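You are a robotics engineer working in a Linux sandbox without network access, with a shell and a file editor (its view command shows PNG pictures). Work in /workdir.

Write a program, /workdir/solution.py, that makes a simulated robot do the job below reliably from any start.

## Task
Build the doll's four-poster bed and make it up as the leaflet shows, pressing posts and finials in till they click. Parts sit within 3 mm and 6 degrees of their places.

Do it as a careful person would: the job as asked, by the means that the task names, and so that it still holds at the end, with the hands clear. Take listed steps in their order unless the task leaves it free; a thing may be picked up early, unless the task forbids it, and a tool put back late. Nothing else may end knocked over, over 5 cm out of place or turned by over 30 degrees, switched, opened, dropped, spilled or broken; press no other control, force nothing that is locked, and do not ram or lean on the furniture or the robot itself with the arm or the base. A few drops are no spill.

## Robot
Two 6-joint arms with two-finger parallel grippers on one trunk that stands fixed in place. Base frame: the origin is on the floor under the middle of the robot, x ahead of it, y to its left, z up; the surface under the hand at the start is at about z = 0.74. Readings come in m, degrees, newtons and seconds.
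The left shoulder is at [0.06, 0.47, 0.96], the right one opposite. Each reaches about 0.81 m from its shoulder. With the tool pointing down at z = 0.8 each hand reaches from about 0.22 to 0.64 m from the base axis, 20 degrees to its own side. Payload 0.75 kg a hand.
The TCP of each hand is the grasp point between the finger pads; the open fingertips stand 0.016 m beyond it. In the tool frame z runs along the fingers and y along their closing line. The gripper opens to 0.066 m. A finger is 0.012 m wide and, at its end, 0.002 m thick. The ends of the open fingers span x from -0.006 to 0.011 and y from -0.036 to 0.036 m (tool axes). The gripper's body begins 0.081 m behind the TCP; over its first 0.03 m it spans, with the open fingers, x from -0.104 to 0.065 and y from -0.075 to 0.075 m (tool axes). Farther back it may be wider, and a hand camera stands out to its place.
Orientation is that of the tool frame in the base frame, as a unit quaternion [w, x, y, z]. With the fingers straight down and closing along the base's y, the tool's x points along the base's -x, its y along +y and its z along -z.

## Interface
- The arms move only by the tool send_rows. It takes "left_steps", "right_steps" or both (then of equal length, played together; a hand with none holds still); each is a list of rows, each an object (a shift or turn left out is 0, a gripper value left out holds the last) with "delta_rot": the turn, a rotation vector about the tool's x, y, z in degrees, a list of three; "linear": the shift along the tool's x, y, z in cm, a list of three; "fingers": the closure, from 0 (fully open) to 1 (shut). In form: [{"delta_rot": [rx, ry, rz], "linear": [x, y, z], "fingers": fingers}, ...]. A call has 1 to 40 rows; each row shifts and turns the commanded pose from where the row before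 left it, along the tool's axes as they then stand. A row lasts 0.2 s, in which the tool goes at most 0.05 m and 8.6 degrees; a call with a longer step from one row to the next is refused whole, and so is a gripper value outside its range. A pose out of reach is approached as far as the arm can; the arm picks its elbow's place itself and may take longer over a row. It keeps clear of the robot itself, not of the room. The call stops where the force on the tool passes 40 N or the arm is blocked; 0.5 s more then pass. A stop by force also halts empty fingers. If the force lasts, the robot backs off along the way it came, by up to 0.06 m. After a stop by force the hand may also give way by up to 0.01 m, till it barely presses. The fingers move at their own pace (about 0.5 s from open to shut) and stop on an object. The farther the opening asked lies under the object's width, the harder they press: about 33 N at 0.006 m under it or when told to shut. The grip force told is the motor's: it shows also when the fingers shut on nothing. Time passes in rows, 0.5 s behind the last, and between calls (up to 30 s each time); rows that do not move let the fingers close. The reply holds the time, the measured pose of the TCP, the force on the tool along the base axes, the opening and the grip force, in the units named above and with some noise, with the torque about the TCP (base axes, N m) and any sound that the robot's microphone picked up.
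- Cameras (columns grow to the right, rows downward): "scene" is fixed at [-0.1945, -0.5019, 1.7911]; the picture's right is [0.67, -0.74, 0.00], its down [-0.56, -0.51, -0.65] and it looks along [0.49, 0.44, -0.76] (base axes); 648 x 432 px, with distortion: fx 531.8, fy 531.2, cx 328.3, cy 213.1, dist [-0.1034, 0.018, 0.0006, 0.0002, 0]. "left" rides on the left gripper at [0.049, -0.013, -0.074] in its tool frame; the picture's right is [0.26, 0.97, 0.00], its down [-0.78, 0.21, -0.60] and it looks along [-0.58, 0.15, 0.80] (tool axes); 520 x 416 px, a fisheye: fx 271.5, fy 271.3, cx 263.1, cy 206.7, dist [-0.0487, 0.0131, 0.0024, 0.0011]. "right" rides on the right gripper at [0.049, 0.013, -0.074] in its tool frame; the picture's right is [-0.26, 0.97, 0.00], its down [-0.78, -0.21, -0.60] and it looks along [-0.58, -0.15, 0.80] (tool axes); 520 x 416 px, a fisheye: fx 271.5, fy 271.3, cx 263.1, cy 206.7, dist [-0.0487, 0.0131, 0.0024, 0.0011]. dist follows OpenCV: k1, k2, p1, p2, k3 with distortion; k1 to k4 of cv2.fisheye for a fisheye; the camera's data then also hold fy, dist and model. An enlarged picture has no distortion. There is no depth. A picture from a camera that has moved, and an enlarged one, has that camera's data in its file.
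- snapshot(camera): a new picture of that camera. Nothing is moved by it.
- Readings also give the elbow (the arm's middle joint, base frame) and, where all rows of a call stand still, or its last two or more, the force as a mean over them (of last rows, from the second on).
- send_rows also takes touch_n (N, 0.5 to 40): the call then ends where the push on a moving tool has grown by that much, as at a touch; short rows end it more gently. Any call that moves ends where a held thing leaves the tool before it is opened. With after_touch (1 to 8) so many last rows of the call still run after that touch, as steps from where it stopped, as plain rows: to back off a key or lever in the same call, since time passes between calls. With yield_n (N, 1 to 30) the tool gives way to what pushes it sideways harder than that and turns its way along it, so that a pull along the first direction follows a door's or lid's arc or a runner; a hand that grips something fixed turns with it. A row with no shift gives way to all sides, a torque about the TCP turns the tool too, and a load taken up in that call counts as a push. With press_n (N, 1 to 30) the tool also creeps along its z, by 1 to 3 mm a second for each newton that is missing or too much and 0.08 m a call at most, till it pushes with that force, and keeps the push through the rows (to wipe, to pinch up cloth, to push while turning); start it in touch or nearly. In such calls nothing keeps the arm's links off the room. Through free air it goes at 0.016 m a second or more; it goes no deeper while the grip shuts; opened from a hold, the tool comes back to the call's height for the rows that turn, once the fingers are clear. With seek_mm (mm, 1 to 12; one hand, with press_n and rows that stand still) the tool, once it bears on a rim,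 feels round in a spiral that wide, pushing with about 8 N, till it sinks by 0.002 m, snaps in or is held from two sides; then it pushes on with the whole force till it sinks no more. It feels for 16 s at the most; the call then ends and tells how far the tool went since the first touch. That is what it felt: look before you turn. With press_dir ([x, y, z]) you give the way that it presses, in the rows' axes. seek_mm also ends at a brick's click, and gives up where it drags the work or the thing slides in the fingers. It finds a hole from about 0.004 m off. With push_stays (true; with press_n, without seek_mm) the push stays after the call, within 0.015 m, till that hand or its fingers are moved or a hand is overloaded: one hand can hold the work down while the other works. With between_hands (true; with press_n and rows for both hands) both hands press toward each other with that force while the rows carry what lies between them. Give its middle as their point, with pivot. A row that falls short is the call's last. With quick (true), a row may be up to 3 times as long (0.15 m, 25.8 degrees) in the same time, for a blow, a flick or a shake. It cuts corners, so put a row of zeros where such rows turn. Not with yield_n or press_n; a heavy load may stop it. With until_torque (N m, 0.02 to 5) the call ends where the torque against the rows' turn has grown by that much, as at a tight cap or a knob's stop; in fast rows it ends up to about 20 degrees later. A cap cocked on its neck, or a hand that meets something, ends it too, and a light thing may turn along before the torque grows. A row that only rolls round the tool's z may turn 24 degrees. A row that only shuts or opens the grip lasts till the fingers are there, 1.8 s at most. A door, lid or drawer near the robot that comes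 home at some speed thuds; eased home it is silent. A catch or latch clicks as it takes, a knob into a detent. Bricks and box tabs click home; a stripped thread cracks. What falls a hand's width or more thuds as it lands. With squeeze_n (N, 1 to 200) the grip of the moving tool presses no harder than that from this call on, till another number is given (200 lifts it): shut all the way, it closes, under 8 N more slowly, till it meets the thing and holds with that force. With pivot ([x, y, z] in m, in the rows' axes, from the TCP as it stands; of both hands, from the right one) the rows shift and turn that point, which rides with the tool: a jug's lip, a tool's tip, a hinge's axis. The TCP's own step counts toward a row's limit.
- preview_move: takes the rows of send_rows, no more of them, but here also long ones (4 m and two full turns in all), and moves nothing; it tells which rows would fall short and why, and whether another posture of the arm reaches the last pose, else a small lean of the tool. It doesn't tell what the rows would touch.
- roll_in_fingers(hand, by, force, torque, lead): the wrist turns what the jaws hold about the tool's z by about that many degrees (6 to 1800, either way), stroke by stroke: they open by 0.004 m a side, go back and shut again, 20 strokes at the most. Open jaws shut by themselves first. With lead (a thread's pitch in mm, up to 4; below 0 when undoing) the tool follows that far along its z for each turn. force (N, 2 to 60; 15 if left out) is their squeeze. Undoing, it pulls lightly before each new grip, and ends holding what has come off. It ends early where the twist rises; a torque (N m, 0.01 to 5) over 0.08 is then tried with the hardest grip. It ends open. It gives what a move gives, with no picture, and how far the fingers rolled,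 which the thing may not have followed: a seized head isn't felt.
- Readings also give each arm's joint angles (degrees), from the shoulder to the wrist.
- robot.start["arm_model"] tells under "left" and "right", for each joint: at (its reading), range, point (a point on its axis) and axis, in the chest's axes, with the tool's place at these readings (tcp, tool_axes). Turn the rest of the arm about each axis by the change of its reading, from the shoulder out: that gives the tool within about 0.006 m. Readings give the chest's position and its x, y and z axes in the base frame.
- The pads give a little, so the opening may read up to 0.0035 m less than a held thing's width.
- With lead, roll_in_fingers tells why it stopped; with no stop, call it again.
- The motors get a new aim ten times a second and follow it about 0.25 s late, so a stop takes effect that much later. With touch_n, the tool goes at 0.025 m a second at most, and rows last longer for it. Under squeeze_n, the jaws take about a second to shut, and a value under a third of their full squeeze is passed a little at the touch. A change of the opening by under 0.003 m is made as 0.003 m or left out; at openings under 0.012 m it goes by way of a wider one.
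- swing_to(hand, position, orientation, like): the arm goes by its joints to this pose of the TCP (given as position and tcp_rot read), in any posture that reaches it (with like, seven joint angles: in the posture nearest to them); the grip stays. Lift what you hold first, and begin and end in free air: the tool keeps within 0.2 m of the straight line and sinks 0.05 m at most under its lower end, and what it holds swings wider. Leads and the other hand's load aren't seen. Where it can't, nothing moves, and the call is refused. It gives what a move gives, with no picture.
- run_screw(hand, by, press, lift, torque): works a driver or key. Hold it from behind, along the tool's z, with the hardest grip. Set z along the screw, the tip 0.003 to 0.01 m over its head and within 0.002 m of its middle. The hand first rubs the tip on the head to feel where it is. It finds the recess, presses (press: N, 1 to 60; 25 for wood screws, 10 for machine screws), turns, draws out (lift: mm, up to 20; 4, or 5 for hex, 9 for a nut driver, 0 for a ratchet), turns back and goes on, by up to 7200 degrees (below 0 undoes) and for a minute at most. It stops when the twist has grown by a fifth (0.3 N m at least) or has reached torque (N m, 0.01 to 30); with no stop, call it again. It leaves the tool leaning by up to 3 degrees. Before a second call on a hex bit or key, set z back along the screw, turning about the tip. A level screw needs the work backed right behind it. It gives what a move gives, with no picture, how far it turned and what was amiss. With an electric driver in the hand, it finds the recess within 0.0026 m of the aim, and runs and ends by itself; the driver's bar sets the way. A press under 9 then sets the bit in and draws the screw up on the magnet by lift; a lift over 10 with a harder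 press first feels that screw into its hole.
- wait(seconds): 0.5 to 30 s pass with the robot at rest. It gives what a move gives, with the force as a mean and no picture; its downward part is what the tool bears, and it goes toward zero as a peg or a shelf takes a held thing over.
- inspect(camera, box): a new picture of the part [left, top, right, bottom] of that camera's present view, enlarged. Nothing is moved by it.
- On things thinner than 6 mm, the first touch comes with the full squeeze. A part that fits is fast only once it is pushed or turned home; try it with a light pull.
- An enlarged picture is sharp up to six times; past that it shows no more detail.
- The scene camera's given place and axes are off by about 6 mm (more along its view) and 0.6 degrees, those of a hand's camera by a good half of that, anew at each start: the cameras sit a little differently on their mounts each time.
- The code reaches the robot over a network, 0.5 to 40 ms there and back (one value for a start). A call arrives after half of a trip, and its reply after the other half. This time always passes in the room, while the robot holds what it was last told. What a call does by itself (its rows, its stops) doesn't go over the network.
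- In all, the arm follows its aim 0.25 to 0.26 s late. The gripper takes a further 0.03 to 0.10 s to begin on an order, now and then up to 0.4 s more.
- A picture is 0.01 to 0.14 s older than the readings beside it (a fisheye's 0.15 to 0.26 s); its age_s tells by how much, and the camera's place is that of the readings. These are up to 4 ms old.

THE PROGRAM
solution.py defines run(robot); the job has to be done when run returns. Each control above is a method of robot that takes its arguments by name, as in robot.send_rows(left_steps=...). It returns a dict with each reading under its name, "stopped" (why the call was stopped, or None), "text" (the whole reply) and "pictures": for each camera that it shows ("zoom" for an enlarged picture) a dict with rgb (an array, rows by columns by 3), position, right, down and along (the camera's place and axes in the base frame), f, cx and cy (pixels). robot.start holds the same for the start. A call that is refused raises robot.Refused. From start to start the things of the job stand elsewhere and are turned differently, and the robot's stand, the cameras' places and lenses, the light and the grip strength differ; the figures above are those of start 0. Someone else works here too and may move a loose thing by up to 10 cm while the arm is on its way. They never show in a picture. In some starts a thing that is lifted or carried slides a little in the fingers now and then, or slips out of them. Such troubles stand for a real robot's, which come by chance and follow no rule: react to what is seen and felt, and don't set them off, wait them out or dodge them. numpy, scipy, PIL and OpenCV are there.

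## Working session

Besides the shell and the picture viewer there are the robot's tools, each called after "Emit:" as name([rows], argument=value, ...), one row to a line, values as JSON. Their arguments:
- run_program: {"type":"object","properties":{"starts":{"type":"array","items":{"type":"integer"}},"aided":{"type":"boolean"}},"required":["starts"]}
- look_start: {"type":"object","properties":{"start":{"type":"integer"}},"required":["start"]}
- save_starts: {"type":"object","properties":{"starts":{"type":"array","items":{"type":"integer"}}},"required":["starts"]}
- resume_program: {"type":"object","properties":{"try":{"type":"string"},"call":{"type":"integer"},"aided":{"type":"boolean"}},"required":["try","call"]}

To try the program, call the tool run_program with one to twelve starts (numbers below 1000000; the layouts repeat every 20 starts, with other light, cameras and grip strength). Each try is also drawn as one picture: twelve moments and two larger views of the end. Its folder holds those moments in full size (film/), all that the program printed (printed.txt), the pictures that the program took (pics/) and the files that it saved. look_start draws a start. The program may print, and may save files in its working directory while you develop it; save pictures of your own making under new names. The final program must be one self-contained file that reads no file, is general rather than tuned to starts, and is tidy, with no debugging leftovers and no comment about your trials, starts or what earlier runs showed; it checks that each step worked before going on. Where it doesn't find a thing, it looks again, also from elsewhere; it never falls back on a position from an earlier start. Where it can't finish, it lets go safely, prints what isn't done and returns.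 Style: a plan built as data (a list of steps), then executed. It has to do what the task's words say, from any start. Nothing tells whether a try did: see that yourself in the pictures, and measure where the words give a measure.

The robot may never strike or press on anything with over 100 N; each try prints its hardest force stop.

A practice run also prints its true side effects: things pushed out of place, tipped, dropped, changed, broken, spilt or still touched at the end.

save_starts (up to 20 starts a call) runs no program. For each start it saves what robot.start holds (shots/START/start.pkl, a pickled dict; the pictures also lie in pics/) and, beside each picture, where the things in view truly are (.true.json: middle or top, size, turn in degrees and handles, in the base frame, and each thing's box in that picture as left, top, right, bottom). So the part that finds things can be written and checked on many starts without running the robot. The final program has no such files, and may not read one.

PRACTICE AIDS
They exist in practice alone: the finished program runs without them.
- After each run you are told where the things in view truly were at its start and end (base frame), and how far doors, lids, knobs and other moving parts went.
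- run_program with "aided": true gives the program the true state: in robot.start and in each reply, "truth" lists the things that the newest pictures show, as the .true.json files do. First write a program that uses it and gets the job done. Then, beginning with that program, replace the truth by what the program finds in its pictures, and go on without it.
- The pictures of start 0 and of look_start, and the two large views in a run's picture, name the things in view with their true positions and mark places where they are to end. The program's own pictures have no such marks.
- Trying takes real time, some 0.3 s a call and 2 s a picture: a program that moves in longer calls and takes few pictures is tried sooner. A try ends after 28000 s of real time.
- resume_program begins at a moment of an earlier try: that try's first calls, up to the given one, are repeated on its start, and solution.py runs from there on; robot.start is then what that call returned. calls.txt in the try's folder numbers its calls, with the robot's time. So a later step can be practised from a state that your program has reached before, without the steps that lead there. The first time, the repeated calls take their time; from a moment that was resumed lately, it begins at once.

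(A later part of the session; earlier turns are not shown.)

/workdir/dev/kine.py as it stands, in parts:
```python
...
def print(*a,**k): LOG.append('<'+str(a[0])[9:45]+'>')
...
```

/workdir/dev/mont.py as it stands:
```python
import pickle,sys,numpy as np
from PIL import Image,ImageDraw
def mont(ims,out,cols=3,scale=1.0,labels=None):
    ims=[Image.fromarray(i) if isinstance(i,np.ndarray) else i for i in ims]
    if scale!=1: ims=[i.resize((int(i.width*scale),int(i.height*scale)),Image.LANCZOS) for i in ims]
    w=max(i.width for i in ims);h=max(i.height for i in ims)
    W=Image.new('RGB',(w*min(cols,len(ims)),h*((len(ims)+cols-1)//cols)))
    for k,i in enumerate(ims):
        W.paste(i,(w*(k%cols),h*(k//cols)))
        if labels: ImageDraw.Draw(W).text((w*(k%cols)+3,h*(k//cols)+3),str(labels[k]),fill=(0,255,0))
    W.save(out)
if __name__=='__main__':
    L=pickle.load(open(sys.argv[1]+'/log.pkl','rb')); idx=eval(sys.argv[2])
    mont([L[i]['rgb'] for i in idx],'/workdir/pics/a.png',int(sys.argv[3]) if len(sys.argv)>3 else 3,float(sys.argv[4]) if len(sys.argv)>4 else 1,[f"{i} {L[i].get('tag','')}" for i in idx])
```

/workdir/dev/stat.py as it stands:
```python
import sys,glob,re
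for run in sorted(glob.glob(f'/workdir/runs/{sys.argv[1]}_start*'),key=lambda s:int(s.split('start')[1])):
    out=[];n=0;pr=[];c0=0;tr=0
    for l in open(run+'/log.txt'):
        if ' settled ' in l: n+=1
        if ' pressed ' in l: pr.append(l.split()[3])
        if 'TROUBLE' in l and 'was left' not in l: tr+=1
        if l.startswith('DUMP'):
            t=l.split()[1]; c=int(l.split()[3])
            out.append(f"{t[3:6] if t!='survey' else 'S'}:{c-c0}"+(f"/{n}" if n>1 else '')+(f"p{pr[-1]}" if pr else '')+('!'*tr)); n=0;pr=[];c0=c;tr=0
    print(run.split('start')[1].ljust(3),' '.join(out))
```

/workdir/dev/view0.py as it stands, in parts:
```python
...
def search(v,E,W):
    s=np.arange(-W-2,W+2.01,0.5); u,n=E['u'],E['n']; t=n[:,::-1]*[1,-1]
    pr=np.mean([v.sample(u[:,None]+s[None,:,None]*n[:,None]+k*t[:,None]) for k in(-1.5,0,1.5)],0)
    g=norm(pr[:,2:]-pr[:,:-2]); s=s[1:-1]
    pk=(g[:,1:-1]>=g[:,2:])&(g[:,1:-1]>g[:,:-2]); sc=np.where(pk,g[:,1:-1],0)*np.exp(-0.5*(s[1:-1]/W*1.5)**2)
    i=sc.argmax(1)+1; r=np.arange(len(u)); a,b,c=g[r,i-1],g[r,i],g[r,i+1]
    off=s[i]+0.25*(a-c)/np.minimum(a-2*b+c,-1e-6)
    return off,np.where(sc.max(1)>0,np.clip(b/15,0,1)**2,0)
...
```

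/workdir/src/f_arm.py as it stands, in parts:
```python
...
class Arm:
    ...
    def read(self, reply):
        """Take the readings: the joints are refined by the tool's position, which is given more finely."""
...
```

```bash
cd /workdir; ls runs/036_start136 | grep -v fit_ | grep -v state_; awk '/DUMP 14_finial/{f=1} f' runs/036_start136/log.txt | sed 's/ bed@.*//' | cut -c1-190 | head -30; echo ======; awk '/DUMP 09_post/{f=1} f' runs/036_start138/log.txt | sed 's/ bed@.*//' | cut -c1-190 | head -90
```

```text
calls.txt
film.png
harvest.pkl
log.txt
printed.txt
solution.py
DUMP 14_finial call 808
[808 1372] real 4720 cpu 301
[814 1382] examined 0.70 finial@[-164.3  321.4    1.6] yaw0.3 tilt133.6 (true [-164  321    1] -88 134)
[814 1382] plan left 2.28 False 17 30
[818 1415] seen 0.57 finial@[-164.3  321.1    1.8] yaw2.8 tilt133.7 (true [-164  321    1] -88 134)
[821 1418] seen 0.59 finial@[-164.4  321.1    1.8] yaw2.6 tilt133.8 (true [-164  321    1] -88 134)
[824 1422] gripped 1.0mm 9.5mm 10.8mm
[827 1424] in hand 0.70 finial@[-165.1  321.2   27.9] yaw2.1 tilt134.0 (true [-164  322   27] -89 135)
  [828 1427.0] stopped in row 9 (left hand): the held thing left the tool; the commanded pose is now the measured one
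[828 1427] TROUBLE the finial has slipped out of the fingers
  [829 1432.3] heard: thud, thud, thud, thud
[841 1450] examined 0.07 finial@[-196.9  185.7   -3. ] yaw98.5 tilt90.0 (true [110  69 171] 258 0)
[853 1491] examined 0.20 finial@[121.2  82.4  22.3] yaw-152.0 tilt98.9 (true [110  69 171] 258 0)
[861 1529] examined 0.24 finial@[45.2 91.1 21.6] yaw-163.6 tilt92.9 (true [110  69 171] 258 0)
[877 1594] examined 0.07 finial@[  94.3 -216.8   16.9] yaw155.4 tilt94.7 (true [110 -67 171] 233 0)
[883 1625] examined 0.10 finial@[-199.2 -183.5   -3. ] yaw69.5 tilt90.0 (true [ 38 -67 171] 14 0)
[889 1641] examined 63.5mm finial@[-203.1 -386.7   -2.7] yaw-2.0 tilt70.2 (true [ 38 -67 171] 14 0)
[915 1740] examined 0.09 finial@[-200.9 -348.    -2.4] yaw-175.3 tilt81.3 (true [ 38 -67 171] 14 0)
[923 1762] examined 0.09 finial@[-202.5  245.5   -3. ] yaw-64.5 tilt90.0 (true [110  69 171] 258 0)
[929 1779] examined 0.08 finial@[-195.1  -50.7   -3. ] yaw7.5 tilt90.0 (true [ 38 -67 171] 14 0)
[935 1793] examined 0.17 finial@[ 72.8 -65.1  52.6] yaw80.8 tilt94.9 (true [ 38 -67 171] 14 0)
[945 1840] examined 69.6mm finial@[-201.2  168.6   -3. ] yaw167.2 tilt90.0 (true [110  69 171] 258 0)
[957 1881] examined 53.8mm finial@[-199.    46.1   -3. ] yaw-1.8 tilt90.0 (true [ 38 -67 171] 14 0)
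[970 1948] examined 64.9mm finial@[-195.5  -97.8   -3. ] yaw-33.7 tilt90.0 (true [ 38 -67 171] 14 0)
[980 1987] examined 0.08 finial@[-198.6 -365.8   -5.7] yaw87.4 tilt83.4 (true [ 38 -67 171] 14 0)
[988 2014] examined 0.27 finial@[ -1.4 -95.4  28.5] yaw-104.9 tilt79.3 (true [ 38 -67 171] 14 0)
[994 2045] examined 0.28 finial@[83.8 86.5 18.9] yaw145.7 tilt85.8 (true [110  69 171] 258 0)
[1000 2071] examined 0.21 finial@[ 63.8 -78.9  49.3] yaw-123.1 tilt76.5 (true [ 38 -67 171] 14 0)
[1000 2071] TROUBLE the finial is nowhere to be seen
[1009 2108] examined 0.14 finial@[-202.5  181.6   -3. ] yaw75.4 tilt90.0 (true [110  69 171] 258 0)
======
DUMP 09_post call 815
[815 1958] real 6220 cpu 862
[821 1971] examined 0.89 post@[  94.8 -339.    59.1] yaw0.1 tilt0.2 (true [  95 -339   59] 0 0)
[821 1971] plan right 1.22 True 50 50
[825 1981] seen 0.30 post@[  95.  -338.9   59.6] yaw-44.9 tilt0.1 (true [  95 -339   59] 0 0)
[828 1984] seen 0.28 post@[  94.8 -338.9   59.9] yaw-45.0 tilt0.0 (true [  95 -339   59] 0 0)
[830 1986] gripped 0.3mm 8.9mm 10.0mm
[833 1989] in hand 0.59 post@[  95.3 -338.5   86.2] yaw-43.7 tilt0.9 (true [  96 -339   84] 0 0)
[840 2008] in hand 0.69 post@[ 39.2  69.4 120.1] yaw29.3 tilt0.1 (true [ 40  68 119] 74 1)
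[841 2012] brought [0.6 1.8 5.4] [ 0.06 -0.22 -0.11] [ 1.9  3.1 -1.4]
[850 2018] align 0.39 [0.5 1.5 4.5] [-1.16  1.23 -0.44] changed [-0.3  0.3 -0.3] [-0.13  0.08  0.17] post@[ 40.6  70.8 115.2] yaw29.6 tilt1.7 (true [ 42  70 115] 74 2)
[855 2026] TROUBLE the right hand does not get where it should
[864 2048] in hand 0.52 post@[ 40.8  75.3 125. ] yaw61.9 tilt12.6 (true [ 41  75 124] 99 12)
[864 2048] TROUBLE the post has slid in the fingers
[867 2069] in hand 0.44 post@[-119.4  -42.9   32.6] yaw-148.2 tilt74.0 (true [-120  -41   32] -86 75)
[868 2075] brought [-0.5 -0.4  0.2] [-0.45  0.15 -0.12] [-2.8 -2.5  1.4]
  [870 2077.3] heard: thud
[876 2087] examined 0.0mm post@[-120.   -40.    18.3] yaw-149.8 tilt75.0 (true [ 39 -69  98] 33 0)
[910 2246] examined 0.23 post@[-18.3   9.3  17.7] yaw-33.9 tilt93.8 (true [ 39 -69  98] 33 0)
[916 2277] examined 0.16 post@[-20.7  30.5  20.2] yaw67.4 tilt96.8 (true [ 39 -69  98] 33 0)
[922 2306] examined 0.18 post@[-20.2  46.7  18.8] yaw-51.3 tilt94.1 (true [ 39 -69  98] 33 0)
[954 2456] examined 0.24 post@[-25.9  41.9  25.8] yaw-165.1 tilt83.5 (true [ 39 -69  98] 33 0)
[960 2485] examined 0.29 post@[25.9  9.1 43. ] yaw78.1 tilt83.1 (true [ 39 -69  98] 33 0)
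[966 2521] examined 0.19 post@[ 29.5 -12.6  52.2] yaw-121.9 tilt93.2 (true [ 39 -69  98] 33 0)
[998 2670] examined 0.23 post@[  7.5 -69.2  18.7] yaw-66.4 tilt88.4 (true [ 39 -69  98] 33 0)
[1004 2697] examined 0.09 post@[-190.9 -105.    -3. ] yaw-153.7 tilt90.0 (true [ 39 -69  98] 33 0)
[1010 2710] examined 0.09 post@[-192.1 -158.7   -4.8] yaw-91.9 tilt81.1 (true [ 39 -69  98] 33 0)
[1010 2710] TROUBLE the post is nowhere to be seen
[1016 2729] examined 0.0mm post@[-120.   -40.    18.3] yaw-149.8 tilt75.0 (true [ 39 -69  98] 33 0)
[1032 2848] LATE 10 post
DUMP f10 call 1032
```

```bash
cd /workdir; python3 dev/stat.py 036; cat dev/fits.py; cat dev/stuck.py; cat dev/at.py; cat dev/env.py
```

```text
120 S:36 tru:47 hea:83/4 foo:54 mat:47 pil:43 qui:44 pos:59p13 pos:82p18 pos:62p24 pos:105/3p24 can:70 fin:83p13 fin:58p13 fin:127p13! fin:106/5p8
124 S:36 tru:46 :202!!!!!!!!!! foo:54 mat:46 pil:36 qui:37 pos:62p8 pos:78p24 pos:59p24 pos:73p18 can:49 fin:71/2p8 fin:62p13 fin:89p13 fin:63p13
125 S:36 tru:46 hea:86! foo:86/3 mat:66 pil:62 qui:68 pos:62p18 pos:128/5p18 pos:53p13 pos:55p18 can:47 fin:86p13 fin:57p13 fin:53p18 fin:65p13
126 S:36 tru:47 hea:47 foo:63 mat:44 pil:44 qui:58 pos:54p13 pos:84p24 pos:59p8 pos:65p24 can:51/2 fin:59p13 fin:53p18 fin:56p13 fin:138p13
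127 S:36 tru:43 hea:69! foo:51 mat:47 pil:42 qui:62 pos:60p18 pos:58p13 pos:53p24 pos:55p24 can:46 fin:83p13 fin:53p8 fin:53p13 fin:52p8
128 S:36 tru:46 hea:45 foo:193/2!!! mat:40 pil:39 qui:39 pos:143/7p24 pos:82p24 pos:53/2p18 pos:76p24 can:47 fin:56p8 fin:81p13 fin:54p8 fin:79p18
130 S:36 tru:47 hea:99/4 foo:60/2 mat:41 pil:67 qui:63 pos:69/2p18 pos:56p18 pos:51p18 pos:66p24 can:47 fin:79p8 fin:84p13 fin:62p13 fin:50p13
133 S:36 tru:46 hea:107 :169!!!!!!!!!! mat:71 pil:73 qui:78 pos:53p24 pos:63p18 pos:57p24 pos:59p24 can:46 fin:57p13 fin:51p8 fin:79p13 fin:65p8
134 S:36 tru:46 hea:63! foo:62 mat:42 pil:69! qui:42 pos:108/3p18 pos:78p24 pos:57p24 pos:61p24 can:78 fin:59p8 fin:82/2p13 fin:58p8 fin:56p13
135 S:36 tru:43 hea:119/5 foo:69/2 mat:46 pil:41 qui:68 pos:53p24 pos:57p18 pos:58p24 pos:59p24 can:47 fin:82p13 fin:53p13 fin:67/2p24 fin:59p8
136 S:36 tru:45 hea:52 foo:52 mat:46 pil:45 qui:39 pos:49p13 pos:59p18 pos:59/2p18 pos:66p18 can:48 fin:55p13 fin:108/5p18 fin:49p13 :395!!!
138 S:36 tru:43 hea:53 :190!!!!!!!!!! mat:72 pil:66 qui:68 pos:53p24 pos:81p18 pos:153/9p18! :217!!!
import sys,glob,cv2,numpy as np
sys.path.insert(0,'/workdir/dev')
from mont import mont
run=sys.argv[1]; ims=[];lab=[]
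for n in sys.argv[3:]:
    im=cv2.imread(f'/workdir/runs/{run}/fit_{int(n):04d}.jpg')[...,::-1]
    for k in range(im.shape[1]//520): ims.append(np.ascontiguousarray(im[:,520*k:520*k+520])); lab.append(n)
mont(ims,'/tmp/a.png',int(sys.argv[2]),min(1,1800/520/int(sys.argv[2])),lab)
exec(open('/workdir/dev/mc.py').read().replace("__name__=='__main__'","0"))
for spec in sys.argv[1:]:
    run,k=spec.split(':'); k=int(k); R=room_at('035_start'+run,f'f{k:02d}'); step=PLAN[k-1]
    p=min((p for p in R.parts if p.kind==step.kind and not p.placed),key=lambda p:p.centre[2] if p.merit else 9)
    if p.kind!='post' and p.centre[2]<.004: p.local=levelled(p)
    T=time.time(); way,final=plan(R,p,endings(p.kind,R.bed.pose@step.place)); push=nudging(R,p,way is None)
    print(spec,(p.centre*1e3).round(),way and (round(way.cost,1),final,round(angle(way.take[:3,2],-Z)),round(angle(way.leave[:3,2],-Z)),round(angle(way.goal[:3,2],Z))),push and (round(push[0].cost,1),((apply(push[1],p.middle)-p.centre)*1e3).round(),round(angle(push[0].take[:3,2],-Z))),round(time.time()-T),flush=True)
# offline: room state of a dump, with both arms at the readings of a later call.  usage: exec(open('dev/at.py').read()); R=room_at(run,tag,call)
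exec(open('/workdir/dev/env.py').read())
def room_at(run,tag,call=None,src=None):
    D=pickle.load(open(f'/workdir/runs/{src or run}/'+('peek.pkl' if tag=='peek' else f'state_{tag}.pkl'),'rb'))
    class F: start=D['start']
    R=Job(F); R.parts=[Part(d['kind']) for d in D['parts']]
    for p,d in zip(R.parts,D['parts']): p.__dict__.update(d); p.parent=R.bed if p.placed else None
    if 'bed' in D: R.bed.local,R.bed.doubt=D['bed']
    L=calls(run); n0=int(round(first_call(run)))
    for a,d in zip(R.arms,D['arms']):
        a.offsets.__dict__.update(d['o']); a.lead.__dict__.update(d['l']); a.camera.local=d['cam']; a.mat_tone=d['tone']; a.aim=d['aim']
        k=(call or D['n'])-n0
        while 'left_position' not in L[k][2]: k-=1
        a.read(L[k][2])
    R.L,R.n0=L,n0
    return R
def first_call(run): return len(open(f'/workdir/runs/{run}/calls.txt').read().strip().split('\n'))-(len(calls(run))-1)
import pickle,sys,json,glob,time,os
for f in sorted(glob.glob('/workdir/src/[a-z]_*.py')): exec(compile(open(f).read(),f,'exec'))
np.set_printoptions(precision=4,suppress=True,linewidth=200)
sys.path.insert(0,'/workdir/dev')
from mont import mont
def truth(start):
    T={}
    for c in ['scene','left','right']:
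        for t in json.load(open(f'/workdir/shots/{start%20}/pics/000_{c}.true.json'))['things']: T[(t['name'],tuple(t['centre']))]=t
    tr=list(T.values()); b=[t for t in tr if 'grey' in t['name']][0]['centre']
    return tr,np.array([b[0],b[1],0.749])
def readpose(p,O=0): return frame(p['position']-O,Rotation.from_matrix(np.c_[p['right'],p['down'],p['along']]).as_matrix())
def draw(v,bodies,fitted,k=1.5,reach=3):
    im=cv2.resize(v.rgb.astype(np.uint8),None,fx=k,fy=k,interpolation=cv2.INTER_CUBIC)
    P,u,n,m,o=outline(v,bodies,fitted,4)
    if not len(P): return im
    off,s=find_edges(v,u,n,m,reach)
    for j,x in enumerate(u): cv2.circle(im,tuple(((x+0.5)*k*16-8).astype(int)),12,(0,255,0) if abs(off[j])<1.2 and s[j]>.12 else (255,0,255),-1,cv2.LINE_AA,4)
    return im
def calls(run):
    f=open(f'/workdir/runs/{run}/calls.pkl' if '/' not in run else run+'/calls.pkl','rb'); L=[]
    while True:
        try: L.append(pickle.load(f))
        except EOFError: return L
def pics(run): return [(k,n,a,next(iter(r['pictures'].values()))) for k,(n,a,r) in enumerate(calls(run)) if n in('snapshot','inspect') and isinstance(r,dict)]
KIND={'linen trundle':'trundle','striped mattress':'mattress','patchwork quilt':'quilt','bed pillow':'pillow','canopy frame':'canopy','brass finial':'finial','bed post':'post','headboard':'headboard','footboard':'footboard'}
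LYING=frame([0,0,.0059],turn(Y,90))
def middle_of(kind): P=np.concatenate([s.points for s in SHAPES[kind]]); return (P.min(0)+P.max(0))/2
def survey(run):
    out=[]
    for d in pickle.load(open(f'/workdir/runs/{run}/survey.pkl','rb')):
        v=View(dict(rgb=d['rgb'],f=d['f'][0],fy=d['f'][1],cx=d['c'][0],cy=d['c'][1]),Body(local=d['cam'])); v.rgb=d['rgb'].astype(np.float32); v.mat=d['mat']
        out.append((v,d['centre'],hand_figure(d['hand'],d['T'],.066)))
    return out
def examined(kind):
    out=[]
    for f in sorted(glob.glob('/workdir/runs/*/examined.pkl')):
        for k,pose,vs,txt in pickle.load(open(f,'rb')):
            if k==kind:
                V=[]
                for d in vs:
                    v=View(dict(rgb=d['rgb'],f=d['f'][0],fy=d['f'][1],cx=d['c'][0],cy=d['c'][1]),Body(local=d['cam'])); v.rgb=d['rgb']; v.mat=d['mat']; V.append(v)
                out.append((pose,V,txt))
    return out
```

```bash
cd /workdir; awk '/DUMP 08_post/{f=1} /DUMP 09_post/{f=0} f' runs/036_start138/log.txt | sed 's/ bed@.*//' | cut -c1-200 | head -90
```

```text
DUMP 08_post call 662
[662 1735] real 5376 cpu 817
[668 1747] examined 0.89 post@[  94.9 -280.8   59.3] yaw-0.0 tilt0.1 (true [  95 -281   59] 0 0)
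[668 1747] plan right 0.60 True 50 50
[672 1756] seen 0.38 post@[  95.  -280.9   59.8] yaw-30.0 tilt0.0 (true [  95 -281   59] 0 0)
[675 1760] seen 0.43 post@[  94.7 -280.9   60.4] yaw-30.6 tilt0.3 (true [  95 -281   59] 0 0)
[678 1763] gripped 0.3mm 9.4mm 10.0mm
[681 1766] in hand 0.62 post@[  94.7 -279.7   84.1] yaw-29.7 tilt1.6 (true [  95 -280   82] 1 1)
[688 1785] in hand 0.80 post@[ 38.4 -65.4 117.8] yaw74.8 tilt0.3 (true [ 40 -66 117] 105 1)
[689 1788] brought [-0.6 -0.5  0.5] [0.14 0.04 0.09] [0.8 0.1 0.5]
[698 1794] align 0.64 [-0.4  0.2  1.7] [-0.06  0.26  0.3 ] changed [-0.2  0.1  0.4] [-0.1  -0.11 -0.01] post@[ 38.7 -67.8 112.5] yaw75.4 tilt0.3 (true [ 41 -68 111] 106 0)
[699 1797] settled 0.6mm [ 0.4 -0.1  2.3] [-0.16 -0.17  0.76]
[700 1798] brought [2.4 2.1 7. ] [ 0.49 -0.45  0.06] [0.9 0.  4.2]
[701 1800] brought [-0.8 -0.8 -1.3] [-0.14  0.43 -0.21] [ 2.6  0.9 -0.1]
[702 1800] settled 0.5mm [ 0.3 -0.3  1.5] [-0.08  0.18 -0.25]
[703 1802] brought [2.1 1.4 6.7] [ 0.38 -0.25 -0.4 ] [0.6 0.6 4.8]
[704 1803] brought [ 1.2 -1.  -1.5] [-0.14 -0.   -0.43] [ 1.7  0.  -0.7]
[718 1816] align 0.58 [ 0.2  0.9 -0.6] [ 0.51 -1.23 -0.63] changed [-0.   0.8 -0.1] [ 0.32  0.03 -0.59] post@[ 37.9 -67.5 110.1] yaw74.5 tilt1.3 (true [ 40 -69 109] 106 2)
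[724 1822] align 0.59 [-0.2  0.4 -0.4] [ 0.48 -1.45 -0.3 ] changed [-0.2  0.4  0.1] [ 0.09  0.07 -0.31] post@[ 37.3 -68.  110.3] yaw74.9 tilt1.5 (true [ 40 -69 109] 106 2)
[724 1822] settled 0.6mm [-0.2  0.4  1.6] [ 0.48 -1.45 -0.3 ]
[725 1826] brought [1.8 2.  7.2] [ 0.41 -0.22 -0.43] [-4.  -1.1  4. ]
[726 1826] brought [ 0.5 -0.8 -1. ] [-0.27  0.12 -0.46] [ 0.9  0.4 -0.8]
[730 1830] settled 0.6mm [-0.2  0.5  1.9] [-0.61 -0.36  0.49]
[731 1832] brought [1.5 3.  6.9] [ 0.53 -0.23 -0.1 ] [0.8 0.3 4.9]
[732 1833] brought [-0.6  0.  -1.2] [ 0.06  0.39 -0.24] [ 3.4  2.5 -0.9]
[741 1841] align 0.59 [ 0.3 -0.9  0. ] [-0.02  0.15  0.53] changed [ 0.6 -1.1 -0.2] [-0.35 -0.13  0.62] post@[ 39.4 -68.7 110.7] yaw75.6 tilt0.2 (true [ 42 -70 109] 107 0)
[746 1846] align 0.60 [ 0.1 -0.1  0.2] [0.07 0.32 0.41] changed [-0.1  0.2  0.2] [ 0.02 -0.02  0.2 ] post@[ 39.5 -68.1 111. ] yaw75.5 tilt0.3 (true [ 42 -69 109] 107 0)
[746 1846] settled 0.4mm [ 0.1 -0.1  2.2] [0.07 0.32 0.41]
[747 1849] brought [3.3 5.  7.1] [ 1.21 -0.26 -0.65] [2.5 0.8 7.9]
[748 1850] brought [ 0.1  0.2 -1.2] [-0.09  0.13 -0.19] [3.2 0.3 0.1]
[748 1850] settled 0.2mm [0.1 0.2 1.3] [-0.09  0.13 -0.19]
[749 1851] brought [1.4 1.8 7.1] [ 0.57 -0.06 -0.42] [-3.8 -1.2  6.7]
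[750 1852] brought [-0.1  0.  -1.2] [ 0.03  0.38 -0.36] [ 1.4  1.  -0.5]
[764 1870] align 0.26 [ 0.8  0.1 -0.2] [-0.37  0.17  0.02] changed [ 0.5  0.1 -0.1] [ 0.08 -0.22  0.14] post@[ 40.  -67.5 110.5] yaw75.1 tilt0.4 (true [ 42 -68 109] 107 1)
[765 1873] settled 0.4mm [ 0.1 -0.3  1.8] [-0.5   0.31  0.08]
[766 1874] brought [2.1 3.7 7.7] [ 0.88 -0.04 -0.49] [1.4 2.3 7. ]
[767 1875] brought [-0.3 -0.9 -0.4] [ 0.04  0.51 -0.24] [ 2.6  1.3 -0.2]
[769 1877] settled 0.5mm [-0.3  0.4  1.9] [ 0.24  0.29 -0.17]
[770 1879] brought [1.7 3.3 7.8] [ 0.95 -0.38 -0.2 ] [-2.2 -1.3  7.1]
[771 1880] brought [-0.4  0.4  0.1] [-0.02  0.3   0.01] [ 1.   0.4 -0.9]
[771 1880] TROUBLE the post does not go in
[781 1910] in hand 0.81 post@[ 39.7 -69.4 114.8] yaw0.1 tilt1.6 (true [ 40 -70 114] 32 2)
[782 1913] brought [-0.5  0.8  0.1] [ 0.17  0.09 -0.13] [1.8 0.2 0.7]
[791 1920] align 0.61 [-0.4 -0.7 -0.9] [-0.84  0.65  0.91] changed [ 0.2 -0.6 -0.3] [-0.4   0.02  0.12] post@[ 39.5 -67.9 109.8] yaw1.2 tilt1.0 (true [ 39 -68 110] 33 1)
[794 1925] settled 0.6mm [0.  0.5 0.9] [-0.03  0.53  0.44]
[795 1926] brought [-0.4  0.4  0.1] [0.15 0.19 0.11] [0.6 0.9 1. ]
[798 1927] entered? 0.57 [-0.6  0.7 -5.9] [0.01 0.49 0.07] post@[ 39.1 -67.3 102.8] yaw0.4 tilt0.5 (true [ 39 -68 103] 32 0)
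[799 1931] brought [-0.4  0.4  2.2] [0.13 0.07 0.09] [-0.1 -0.3  2.4]
[802 1934] press plan right 0.29 70
[809 1945] there 0.84 post@[ 39.1 -67.9  98.9] yaw0.3 tilt0.3 (true [ 39 -68  99] 32 0)
[810 1949] over top 1.3mm
[811 1951] pressed 8 [-0.5  0.7  0. ] [0.06 0.3  0.06] [1.2 0.4 8.1] 0.0mm post@[ 39.1 -67.9  98.9] yaw0.3 tilt0.3 (true [ 40 -68  99] 32 1)
[812 1954] pressed 13 [-0.6  0.3 -0.1] [0.12 0.17 0.01] [ 1.6  1.3 12.7] 0.0mm post@[ 39.1 -67.9  98.9] yaw0.3 tilt0.3 (true [ 40 -68  98] 32 1)
  [813 1955.7] heard: snap
[813 1956] pressed 18 [-1.5  0.6 -1. ] [ 0.05  0.47 -0.02] [-0.5  0.3 16.5] 0.0mm post@[ 39.1 -67.9  98.9] yaw0.3 tilt0.3 (true [ 39 -68  98] 32 0)
```

```bash
cd /workdir; sed -n 838,872p runs/036_start138/calls.txt | cut -c1-260; ls runs/036_start138 | grep fit_08[3-7] | tr '\n' ' '
```

```text
838 2007.9 s wait
839 2007.9 s inspect
840 2008.0 s inspect
841 2011.6 s send_rows
842 2012.6 s send_rows
843 2013.5 s send_rows
844 2014.5 s send_rows
845 2015.4 s send_rows
846 2016.4 s send_rows
847 2017.3 s send_rows
848 2018.3 s wait
849 2018.4 s inspect
850 2018.4 s inspect
851 2021.8 s send_rows
852 2022.8 s send_rows
853 2023.7 s send_rows
854 2024.7 s send_rows
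855 2025.6 s send_rows
856 2026.8 s send_rows
857 2027.7 s send_rows
858 2037.9 s send_rows
859 2043.3 s send_rows
860 2046.2 s send_rows
861 2046.3 s inspect
862 2048.3 s wait
863 2048.3 s inspect
864 2048.4 s inspect
865 2067.8 s send_rows
866 2068.8 s wait
867 2068.8 s inspect
868 2074.6 s send_rows
869 2075.6 s send_rows
870 2077.3 s send_rows
871 2081.6 s send_rows
872 2081.6 s inspect
fit_0833.jpg fit_0840.jpg fit_0850.jpg fit_0864.jpg fit_0867.jpg fit_0876.jpg 
```

```bash
cd /workdir; export OMP_NUM_THREADS=1; python3 dev/fits.py 036_start138 4 698 741 840 850
```

```text
(no output)
```

View /tmp/a.png

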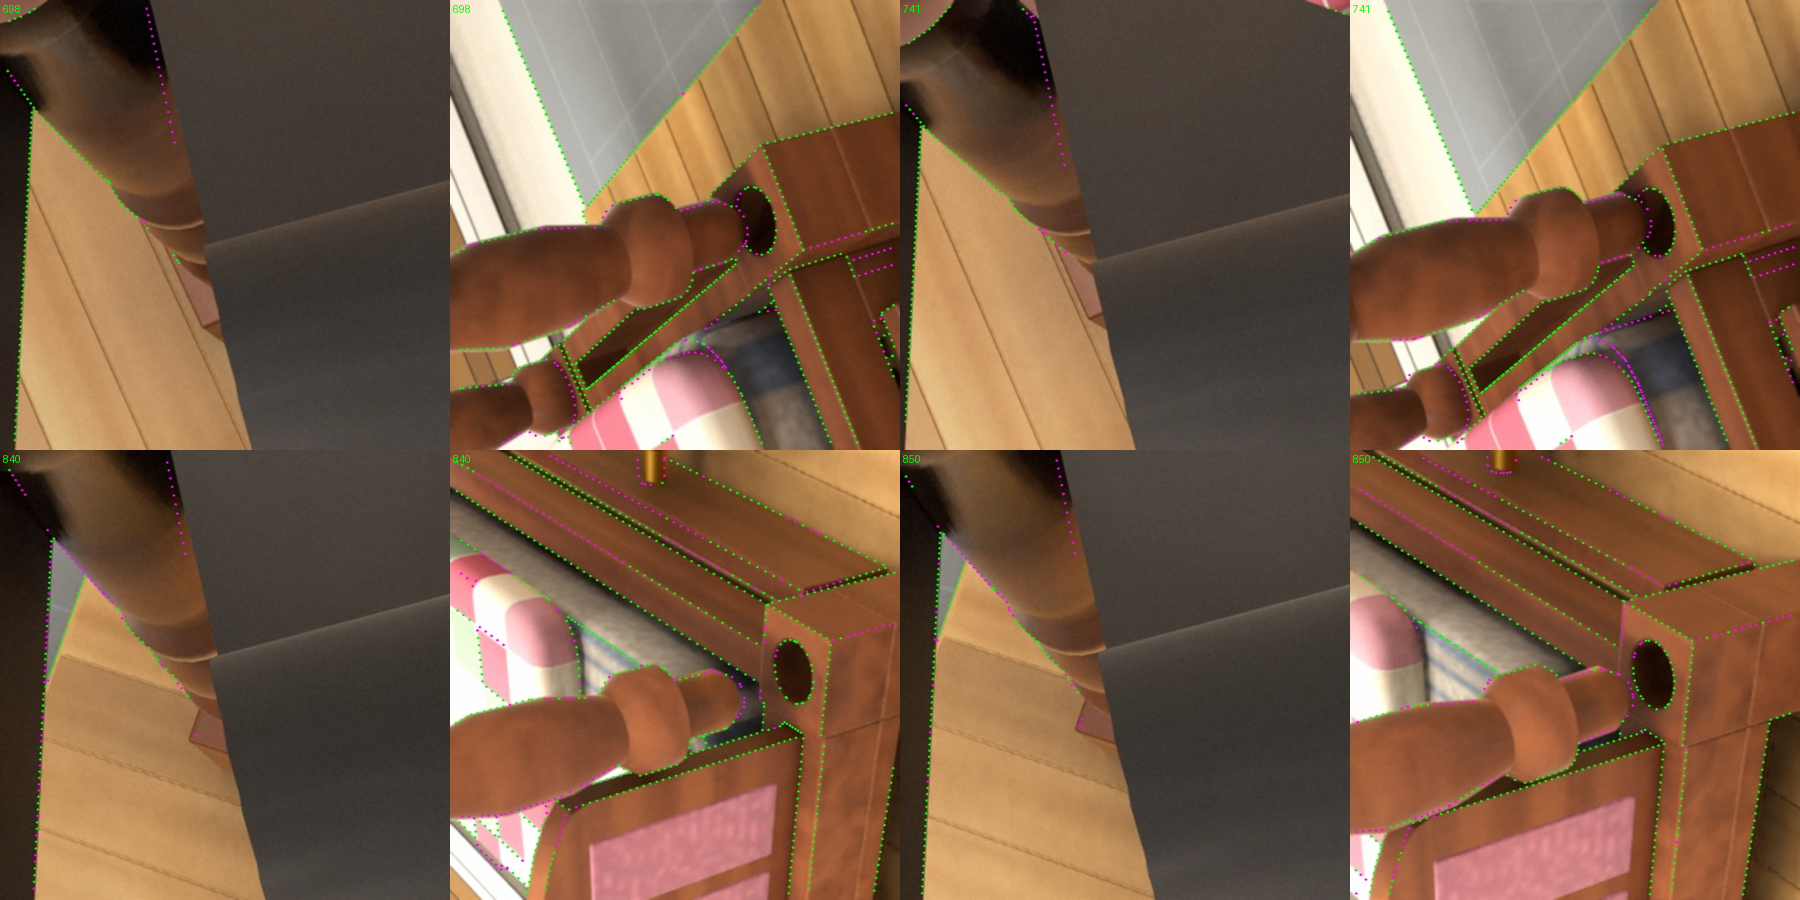

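```bash
cd /workdir; cat > dev/errs.py <<'EOF'
import sys,glob,re,numpy as np,collections
E=collections.defaultdict(list)
for b in sys.argv[1:]:
  for run in sorted(glob.glob(f'/workdir/runs/{b}_start*')):
    L=open(run+'/log.txt').read().split('\n'); first=True; last=None
    for l in L:
        if l.startswith('DUMP'): first=True
        m=re.search(r' align (\S+) .*? (\w+)@\[(.*?)\].*?\(true \[(.*?)\]',l)
        if m: last=(m[2],np.array(m[3].split(),float)-np.array(m[4].split(),float),run[-12:],l.split()[0])
        if ' settled ' in l and first and last: E[last[0]].append(last[1:]); first=False; last=None
for k,v in E.items():
    e=np.array([x[0] for x in v]); h=np.hypot(e[:,0],e[:,1]); print(k,len(e),'mean',e.mean(0).round(2),'sd',e.std(0).round(2),'level >1:',(h>1).mean().round(2),'>1.5:',(h>1.5).mean().round(2),[(v[i][1][-3:],v[i][2],e[i].round(1).tolist()) for i in np.argsort(-h)[:4]])
EOF
python3 dev/errs.py 032 033 035 036; for r in runs/03[2356]_*; do awk -v r=${r##*/} '/LET FALL/{f=NR} /TROUBLE.*(slipped out|has slid)/{ if (NR-f>4 || f==0) print r, $0}' $r/log.txt; done | cut -c1-120
```

```text
headboard 41 mean [ 0.09 -0.17  1.07] sd [0.4  0.43 0.48] level >1: 0.05 >1.5: 0.0 [('t79', '[117', [-0.3, -1.1, 0.7]), ('136', '[116', [-0.3, -1.0, 1.0]), ('t69', '[142', [0.2, 0.9, 1.9]), ('125', '[151', [0.8, -0.4, 1.2])]
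footboard 35 mean [-0.05  0.05  1.17] sd [0.33 0.44 0.44] level >1: 0.06 >1.5: 0.0 [('125', '[209', [0.6, -1.2, 0.5]), ('t69', '[194', [-0.1, 1.1, 1.7]), ('111', '[169', [-0.8, -0.5, 1.0]), ('136', '[170', [-0.5, 0.6, 0.9])]
mattress 36 mean [ 0.09  0.   -0.04] sd [0.44 0.54 0.41] level >1: 0.11 >1.5: 0.0 [('128', '[352', [-0.9, -1.0, -0.6]), ('125', '[312', [0.5, -1.1, 0.2]), ('135', '[302', [0.0, 1.2, 0.7]), ('t79', '[250', [0.6, -0.9, -0.2])]
pillow 35 mean [-0.01 -0.    0.23] sd [0.33 0.57 0.36] level >1: 0.06 >1.5: 0.03 [('112', '[320', [0.1, 2.1, 0.0]), ('127', '[280', [-0.5, -1.0, 0.5]), ('t90', '[287', [-0.3, 0.9, -0.2]), ('120', '[301', [-0.1, -0.9, -0.1])]
quilt 35 mean [-0.19 -0.14  0.49] sd [0.49 0.5  0.32] level >1: 0.11 >1.5: 0.03 [('t65', '[377', [-2.0, -0.4, 1.4]), ('126', '[328', [-0.8, -1.1, 0.0]), ('t66', '[400', [-0.8, -1.0, 0.2]), ('t71', '[338', [-0.4, -1.1, 0.5])]
post 131 mean [-0.46  0.24  0.15] sd [0.53 0.54 0.5 ] level >1: 0.24 >1.5: 0.08 [('t86', '[583', [-1.9, 1.6, 1.0]), ('t93', '[689', [-2.4, 0.6, 1.5]), ('104', '[719', [-2.3, 0.5, 1.4]), ('138', '[698', [-2.3, 0.2, 1.5])]
canopy 30 mean [-0.1   0.07  0.48] sd [0.29 0.39 0.25] level >1: 0.0 >1.5: 0.0 [('126', '[633', [-0.4, 0.7, 0.4]), ('t69', '[601', [-0.7, 0.4, 0.3]), ('124', '[767', [0.1, 0.7, 0.6]), ('t72', '[743', [0.3, -0.6, 0.3])]
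finial 117 mean [-0.43  0.22  1.34] sd [0.37 0.49 0.3 ] level >1: 0.15 >1.5: 0.02 [('124', '[886', [-1.2, 1.1, 1.8]), ('126', '[799', [-1.2, 0.9, 1.3]), ('t90', '[826', [-1.0, 1.1, 1.4]), ('t93', '[1007', [-1.4, 0.4, 1.8])]
032_start62 [319 499] TROUBLE the pillow has slid in the fingers
032_start66 [833 1443] TROUBLE the canopy has slipped out of the fingers
032_start77 [305 496] TROUBLE the quilt has slid in the fingers
033_start90 [472 927] TROUBLE the post has slipped out of the fingers
033_start93 [535 906] TROUBLE the post has slid in the fingers
033_start98 [940 1565] TROUBLE the finial has slid in the fingers
033_start98 [948 1594] TROUBLE the finial has slid in the fingers
033_start98 [957 1612] TROUBLE the finial has slipped out of the fingers
035_start100 [428 713] TROUBLE the post has slid in the fingers
035_start100 [936 1669] TROUBLE the finial has slipped out of the fingers
035_start107 [231 348] TROUBLE the mattress has slid in the fingers
035_start107 [760 1224] TROUBLE the canopy has slid in the fingers
035_start114 [464 977] TROUBLE the mattress has slid in the fingers
035_start114 [895 1715] TROUBLE the post has slipped out of the fingers
036_start127 [106 195] TROUBLE the headboard has slid in the fingers
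036_start128 [198 392] TROUBLE the footboard has slipped out of the fingers
036_start136 [828 1427] TROUBLE the finial has slipped out of the fingers
036_start138 [864 2048] TROUBLE the post has slid in the fingers
```

```bash
cd /workdir; grep -E '^\[(5[0-9][0-9]|6[0-9][0-9]|7[0-9][0-9]|8[0-7][0-9]) ' runs/036_start138/log.txt | grep 'bed@' | sed -E 's/^(\[[0-9]+) [0-9]+\] ([a-z?]+).* bed@/\1 \2 /' | cut -c1-110 | tail -22; grep -E '^\[[0-9]+ ' runs/036_start138/log.txt | awk '/footboard/' | sed 's/ bed@.*//' | cut -c1-150 | tail -32
```

```text
[628 in [54.1  0.2 25. ] yaw0.0 tilt0.0
[634 in [54.   0.2 25. ] yaw0.0 tilt0.0 (true [54  0 25] 0 0)
[641 align [54.   0.2 25. ] yaw0.0 tilt0.0 (true [54  0 25] 0 0)
[645 entered? [54.  -0.2 25. ] yaw0.2 tilt0.0 (true [54  0 25] 0 0)
[656 there [54.  0. 25.] yaw0.1 tilt0.0 (true [54  0 25] 0 0)
[681 in [54.   0.5 25. ] yaw0.1 tilt0.0 (true [54  0 25] 0 0)
[688 in [53.8  0.1 25. ] yaw0.1 tilt0.0
[698 align [53.7  0.  25. ] yaw0.1 tilt0.0
[718 align [53.8  0.2 25. ] yaw0.1 tilt0.0 (true [54  0 25] 0 0)
[724 align [53.8  0.2 25. ] yaw0.2 tilt0.0 (true [54  0 25] 0 0)
[741 align [53.9  0.2 25. ] yaw0.1 tilt0.0
[746 align [53.9  0.2 25. ] yaw0.1 tilt0.0
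[764 align [53.9  0.1 25. ] yaw0.1 tilt0.0 (true [54  0 25] 0 0)
[781 in [54.   0.1 25. ] yaw0.2 tilt0.0 (true [54  0 25] 0 0)
[791 align [53.9  0.1 25. ] yaw0.3 tilt0.0 (true [54  0 25] 0 0)
[798 entered? [53.8  0.2 25. ] yaw0.3 tilt0.0 (true [54  0 25] 0 0)
[809 there [53.9  0.2 25. ] yaw0.2 tilt0.0 (true [54  0 25] 0 0)
[833 in [53.7  0.4 25. ] yaw0.2 tilt0.0 (true [54  0 25] 0 0)
[840 in [54.1  0.4 25. ] yaw0.1 tilt0.0 (true [54  0 25] 0 0)
[850 align [54.   0.2 25. ] yaw0.1 tilt0.0 (true [54  0 25] 0 0)
[864 in [53.1 -0.7 25. ] yaw0.5 tilt0.0 (true [53 -1 25] 1 0)
[867 in [53.1 -0.7 25. ] yaw0.5 tilt0.0
[153 276] LET FALL footboard@[  15.4 -127.8   99.5] yaw30.0 tilt41.1 (true [  16 -128   98] 225 42)
[156 278] TROUBLE the footboard has slipped out of the fingers
[165 300] examined 0.12 footboard@[  19.6 -125.2    5.9] yaw96.7 tilt89.0 (true [  16 -130   15] 185 98)
[175 342] examined 0.14 footboard@[-206.  -218.3   -7. ] yaw-133.3 tilt90.0 (true [  16 -130   15] 185 98)
[187 383] examined 38.2mm footboard@[-206.4 -347.    -7.4] yaw-112.7 tilt89.9 (true [  16 -130   15] 185 98)
[203 445] examined 0.34 footboard@[ 92.9 -92.9  18.8] yaw162.4 tilt92.2 (true [  16 -130   15] 185 98)
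[209 466] examined 0.29 footboard@[56.3 94.1 20.5] yaw7.6 tilt89.5 (true [  16 -130   15] 185 98)
[215 489] examined 0.09 footboard@[-206.3  199.9   -7.3] yaw166.2 tilt89.6 (true [  16 -130   15] 185 98)
[227 537] examined 0.39 footboard@[ 62.  -90.8  20.2] yaw-57.8 tilt93.7 (true [  16 -130   15] 185 98)
[231 577] TROUBLE the footboard is not where it was
[237 586] examined 0.40 footboard@[ 66.3 -88.2  19.3] yaw-67.0 tilt94.4 (true [  16 -130   15] 185 98)
[237 586] TROUBLE no grip brings the footboard to its place
[243 619] examined 0.41 footboard@[ 63.3 -87.5  19.1] yaw-75.8 tilt93.0 (true [  16 -130   15] 185 98)
[243 619] TROUBLE no grip brings the footboard to its place
[249 651] examined 0.35 footboard@[ 65.4 -90.   18.1] yaw-148.8 tilt91.4 (true [  16 -130   15] 185 98)
[258 686] examined 0.10 footboard@[  18.9 -131.8    6.7] yaw99.2 tilt89.6 (true [  16 -130   15] 185 98)
[266 714] examined 0.34 footboard@[ 93.  -93.2  18.7] yaw161.2 tilt92.3 (true [  16 -130   15] 185 98)
[274 747] examined 0.37 footboard@[ 53.  -87.4  18.1] yaw171.4 tilt89.6 (true [  16 -130   15] 185 98)
[274 747] TROUBLE no grip brings the footboard to its place
[280 785] examined 0.45 footboard@[ 63.5 -81.1  17.9] yaw82.1 tilt80.1 (true [  16 -130   15] 185 98)
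[280 785] TROUBLE no grip brings the footboard to its place
[286 815] examined 0.35 footboard@[ 63.9 -75.   17.9] yaw82.5 tilt79.6 (true [  16 -130   15] 185 98)
[286 815] TROUBLE no grip brings the footboard to its place
[292 845] examined 0.47 footboard@[ 63.5 -58.6  19.2] yaw47.2 tilt86.9 (true [  16 -130   15] 185 98)
[292 845] TROUBLE no grip brings the footboard to its place
[298 876] examined 0.35 footboard@[ 64.4 -64.6  19.4] yaw79.7 tilt80.1 (true [  16 -130   15] 185 98)
[304 903] examined 0.23 footboard@[ 64.  -75.   45.3] yaw85.6 tilt172.5 (true [  16 -130   15] 185 98)
[312 943] examined 0.46 footboard@[  15.1 -127.7   18.4] yaw-104.2 tilt98.2 (true [  16 -130   15] 185 98)
[316 965] TROUBLE the footboard is not where it was
[322 974] examined 0.48 footboard@[  15.8 -130.1   15.6] yaw-100.0 tilt96.2 (true [  16 -130   15] 185 98)
[322 974] TROUBLE no grip brings the footboard to its place
[322 974] FAILED 3 footboard
```

```bash
cd /workdir; python3 - <<'EOF'
import glob,re,collections,numpy as np
S=collections.defaultdict(list)
for run in sorted(glob.glob('/workdir/runs/03[2356]_start*')):
    L=open(run+'/log.txt').read().split('\n'); kind=None
    for i,l in enumerate(L):
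        m=re.search(r' seen \S+ (\w+)@',l)
        if m: kind=m[1]
        m=re.search(r' gripped \S+ (\S+)mm (\S+)mm',l)
        if m:
            ev='ok'
            for x in L[i+1:]:
                if 'LET FALL' in x: ev='letfall'; break
                if 'examined' in x or 'DUMP' in x or 'entered' in x: break
                if 'TROUBLE' in x: ev=x.split('TROUBLE the')[1].split(kind)[-1][:22]+'@'+run.split('start')[1]; break
            S[kind,float(m[2])].append((float(m[1]),ev))
for k,v in sorted(S.items()): print(k,len(v),np.percentile([x[0] for x in v],[0,50,100]).round(1),[x for x in v if x[1] not in('ok','letfall')])
EOF
```

```text
Traceback (most recent call last):
  File "<stdin>", line 14, in <module>
IndexError: list index out of range
```

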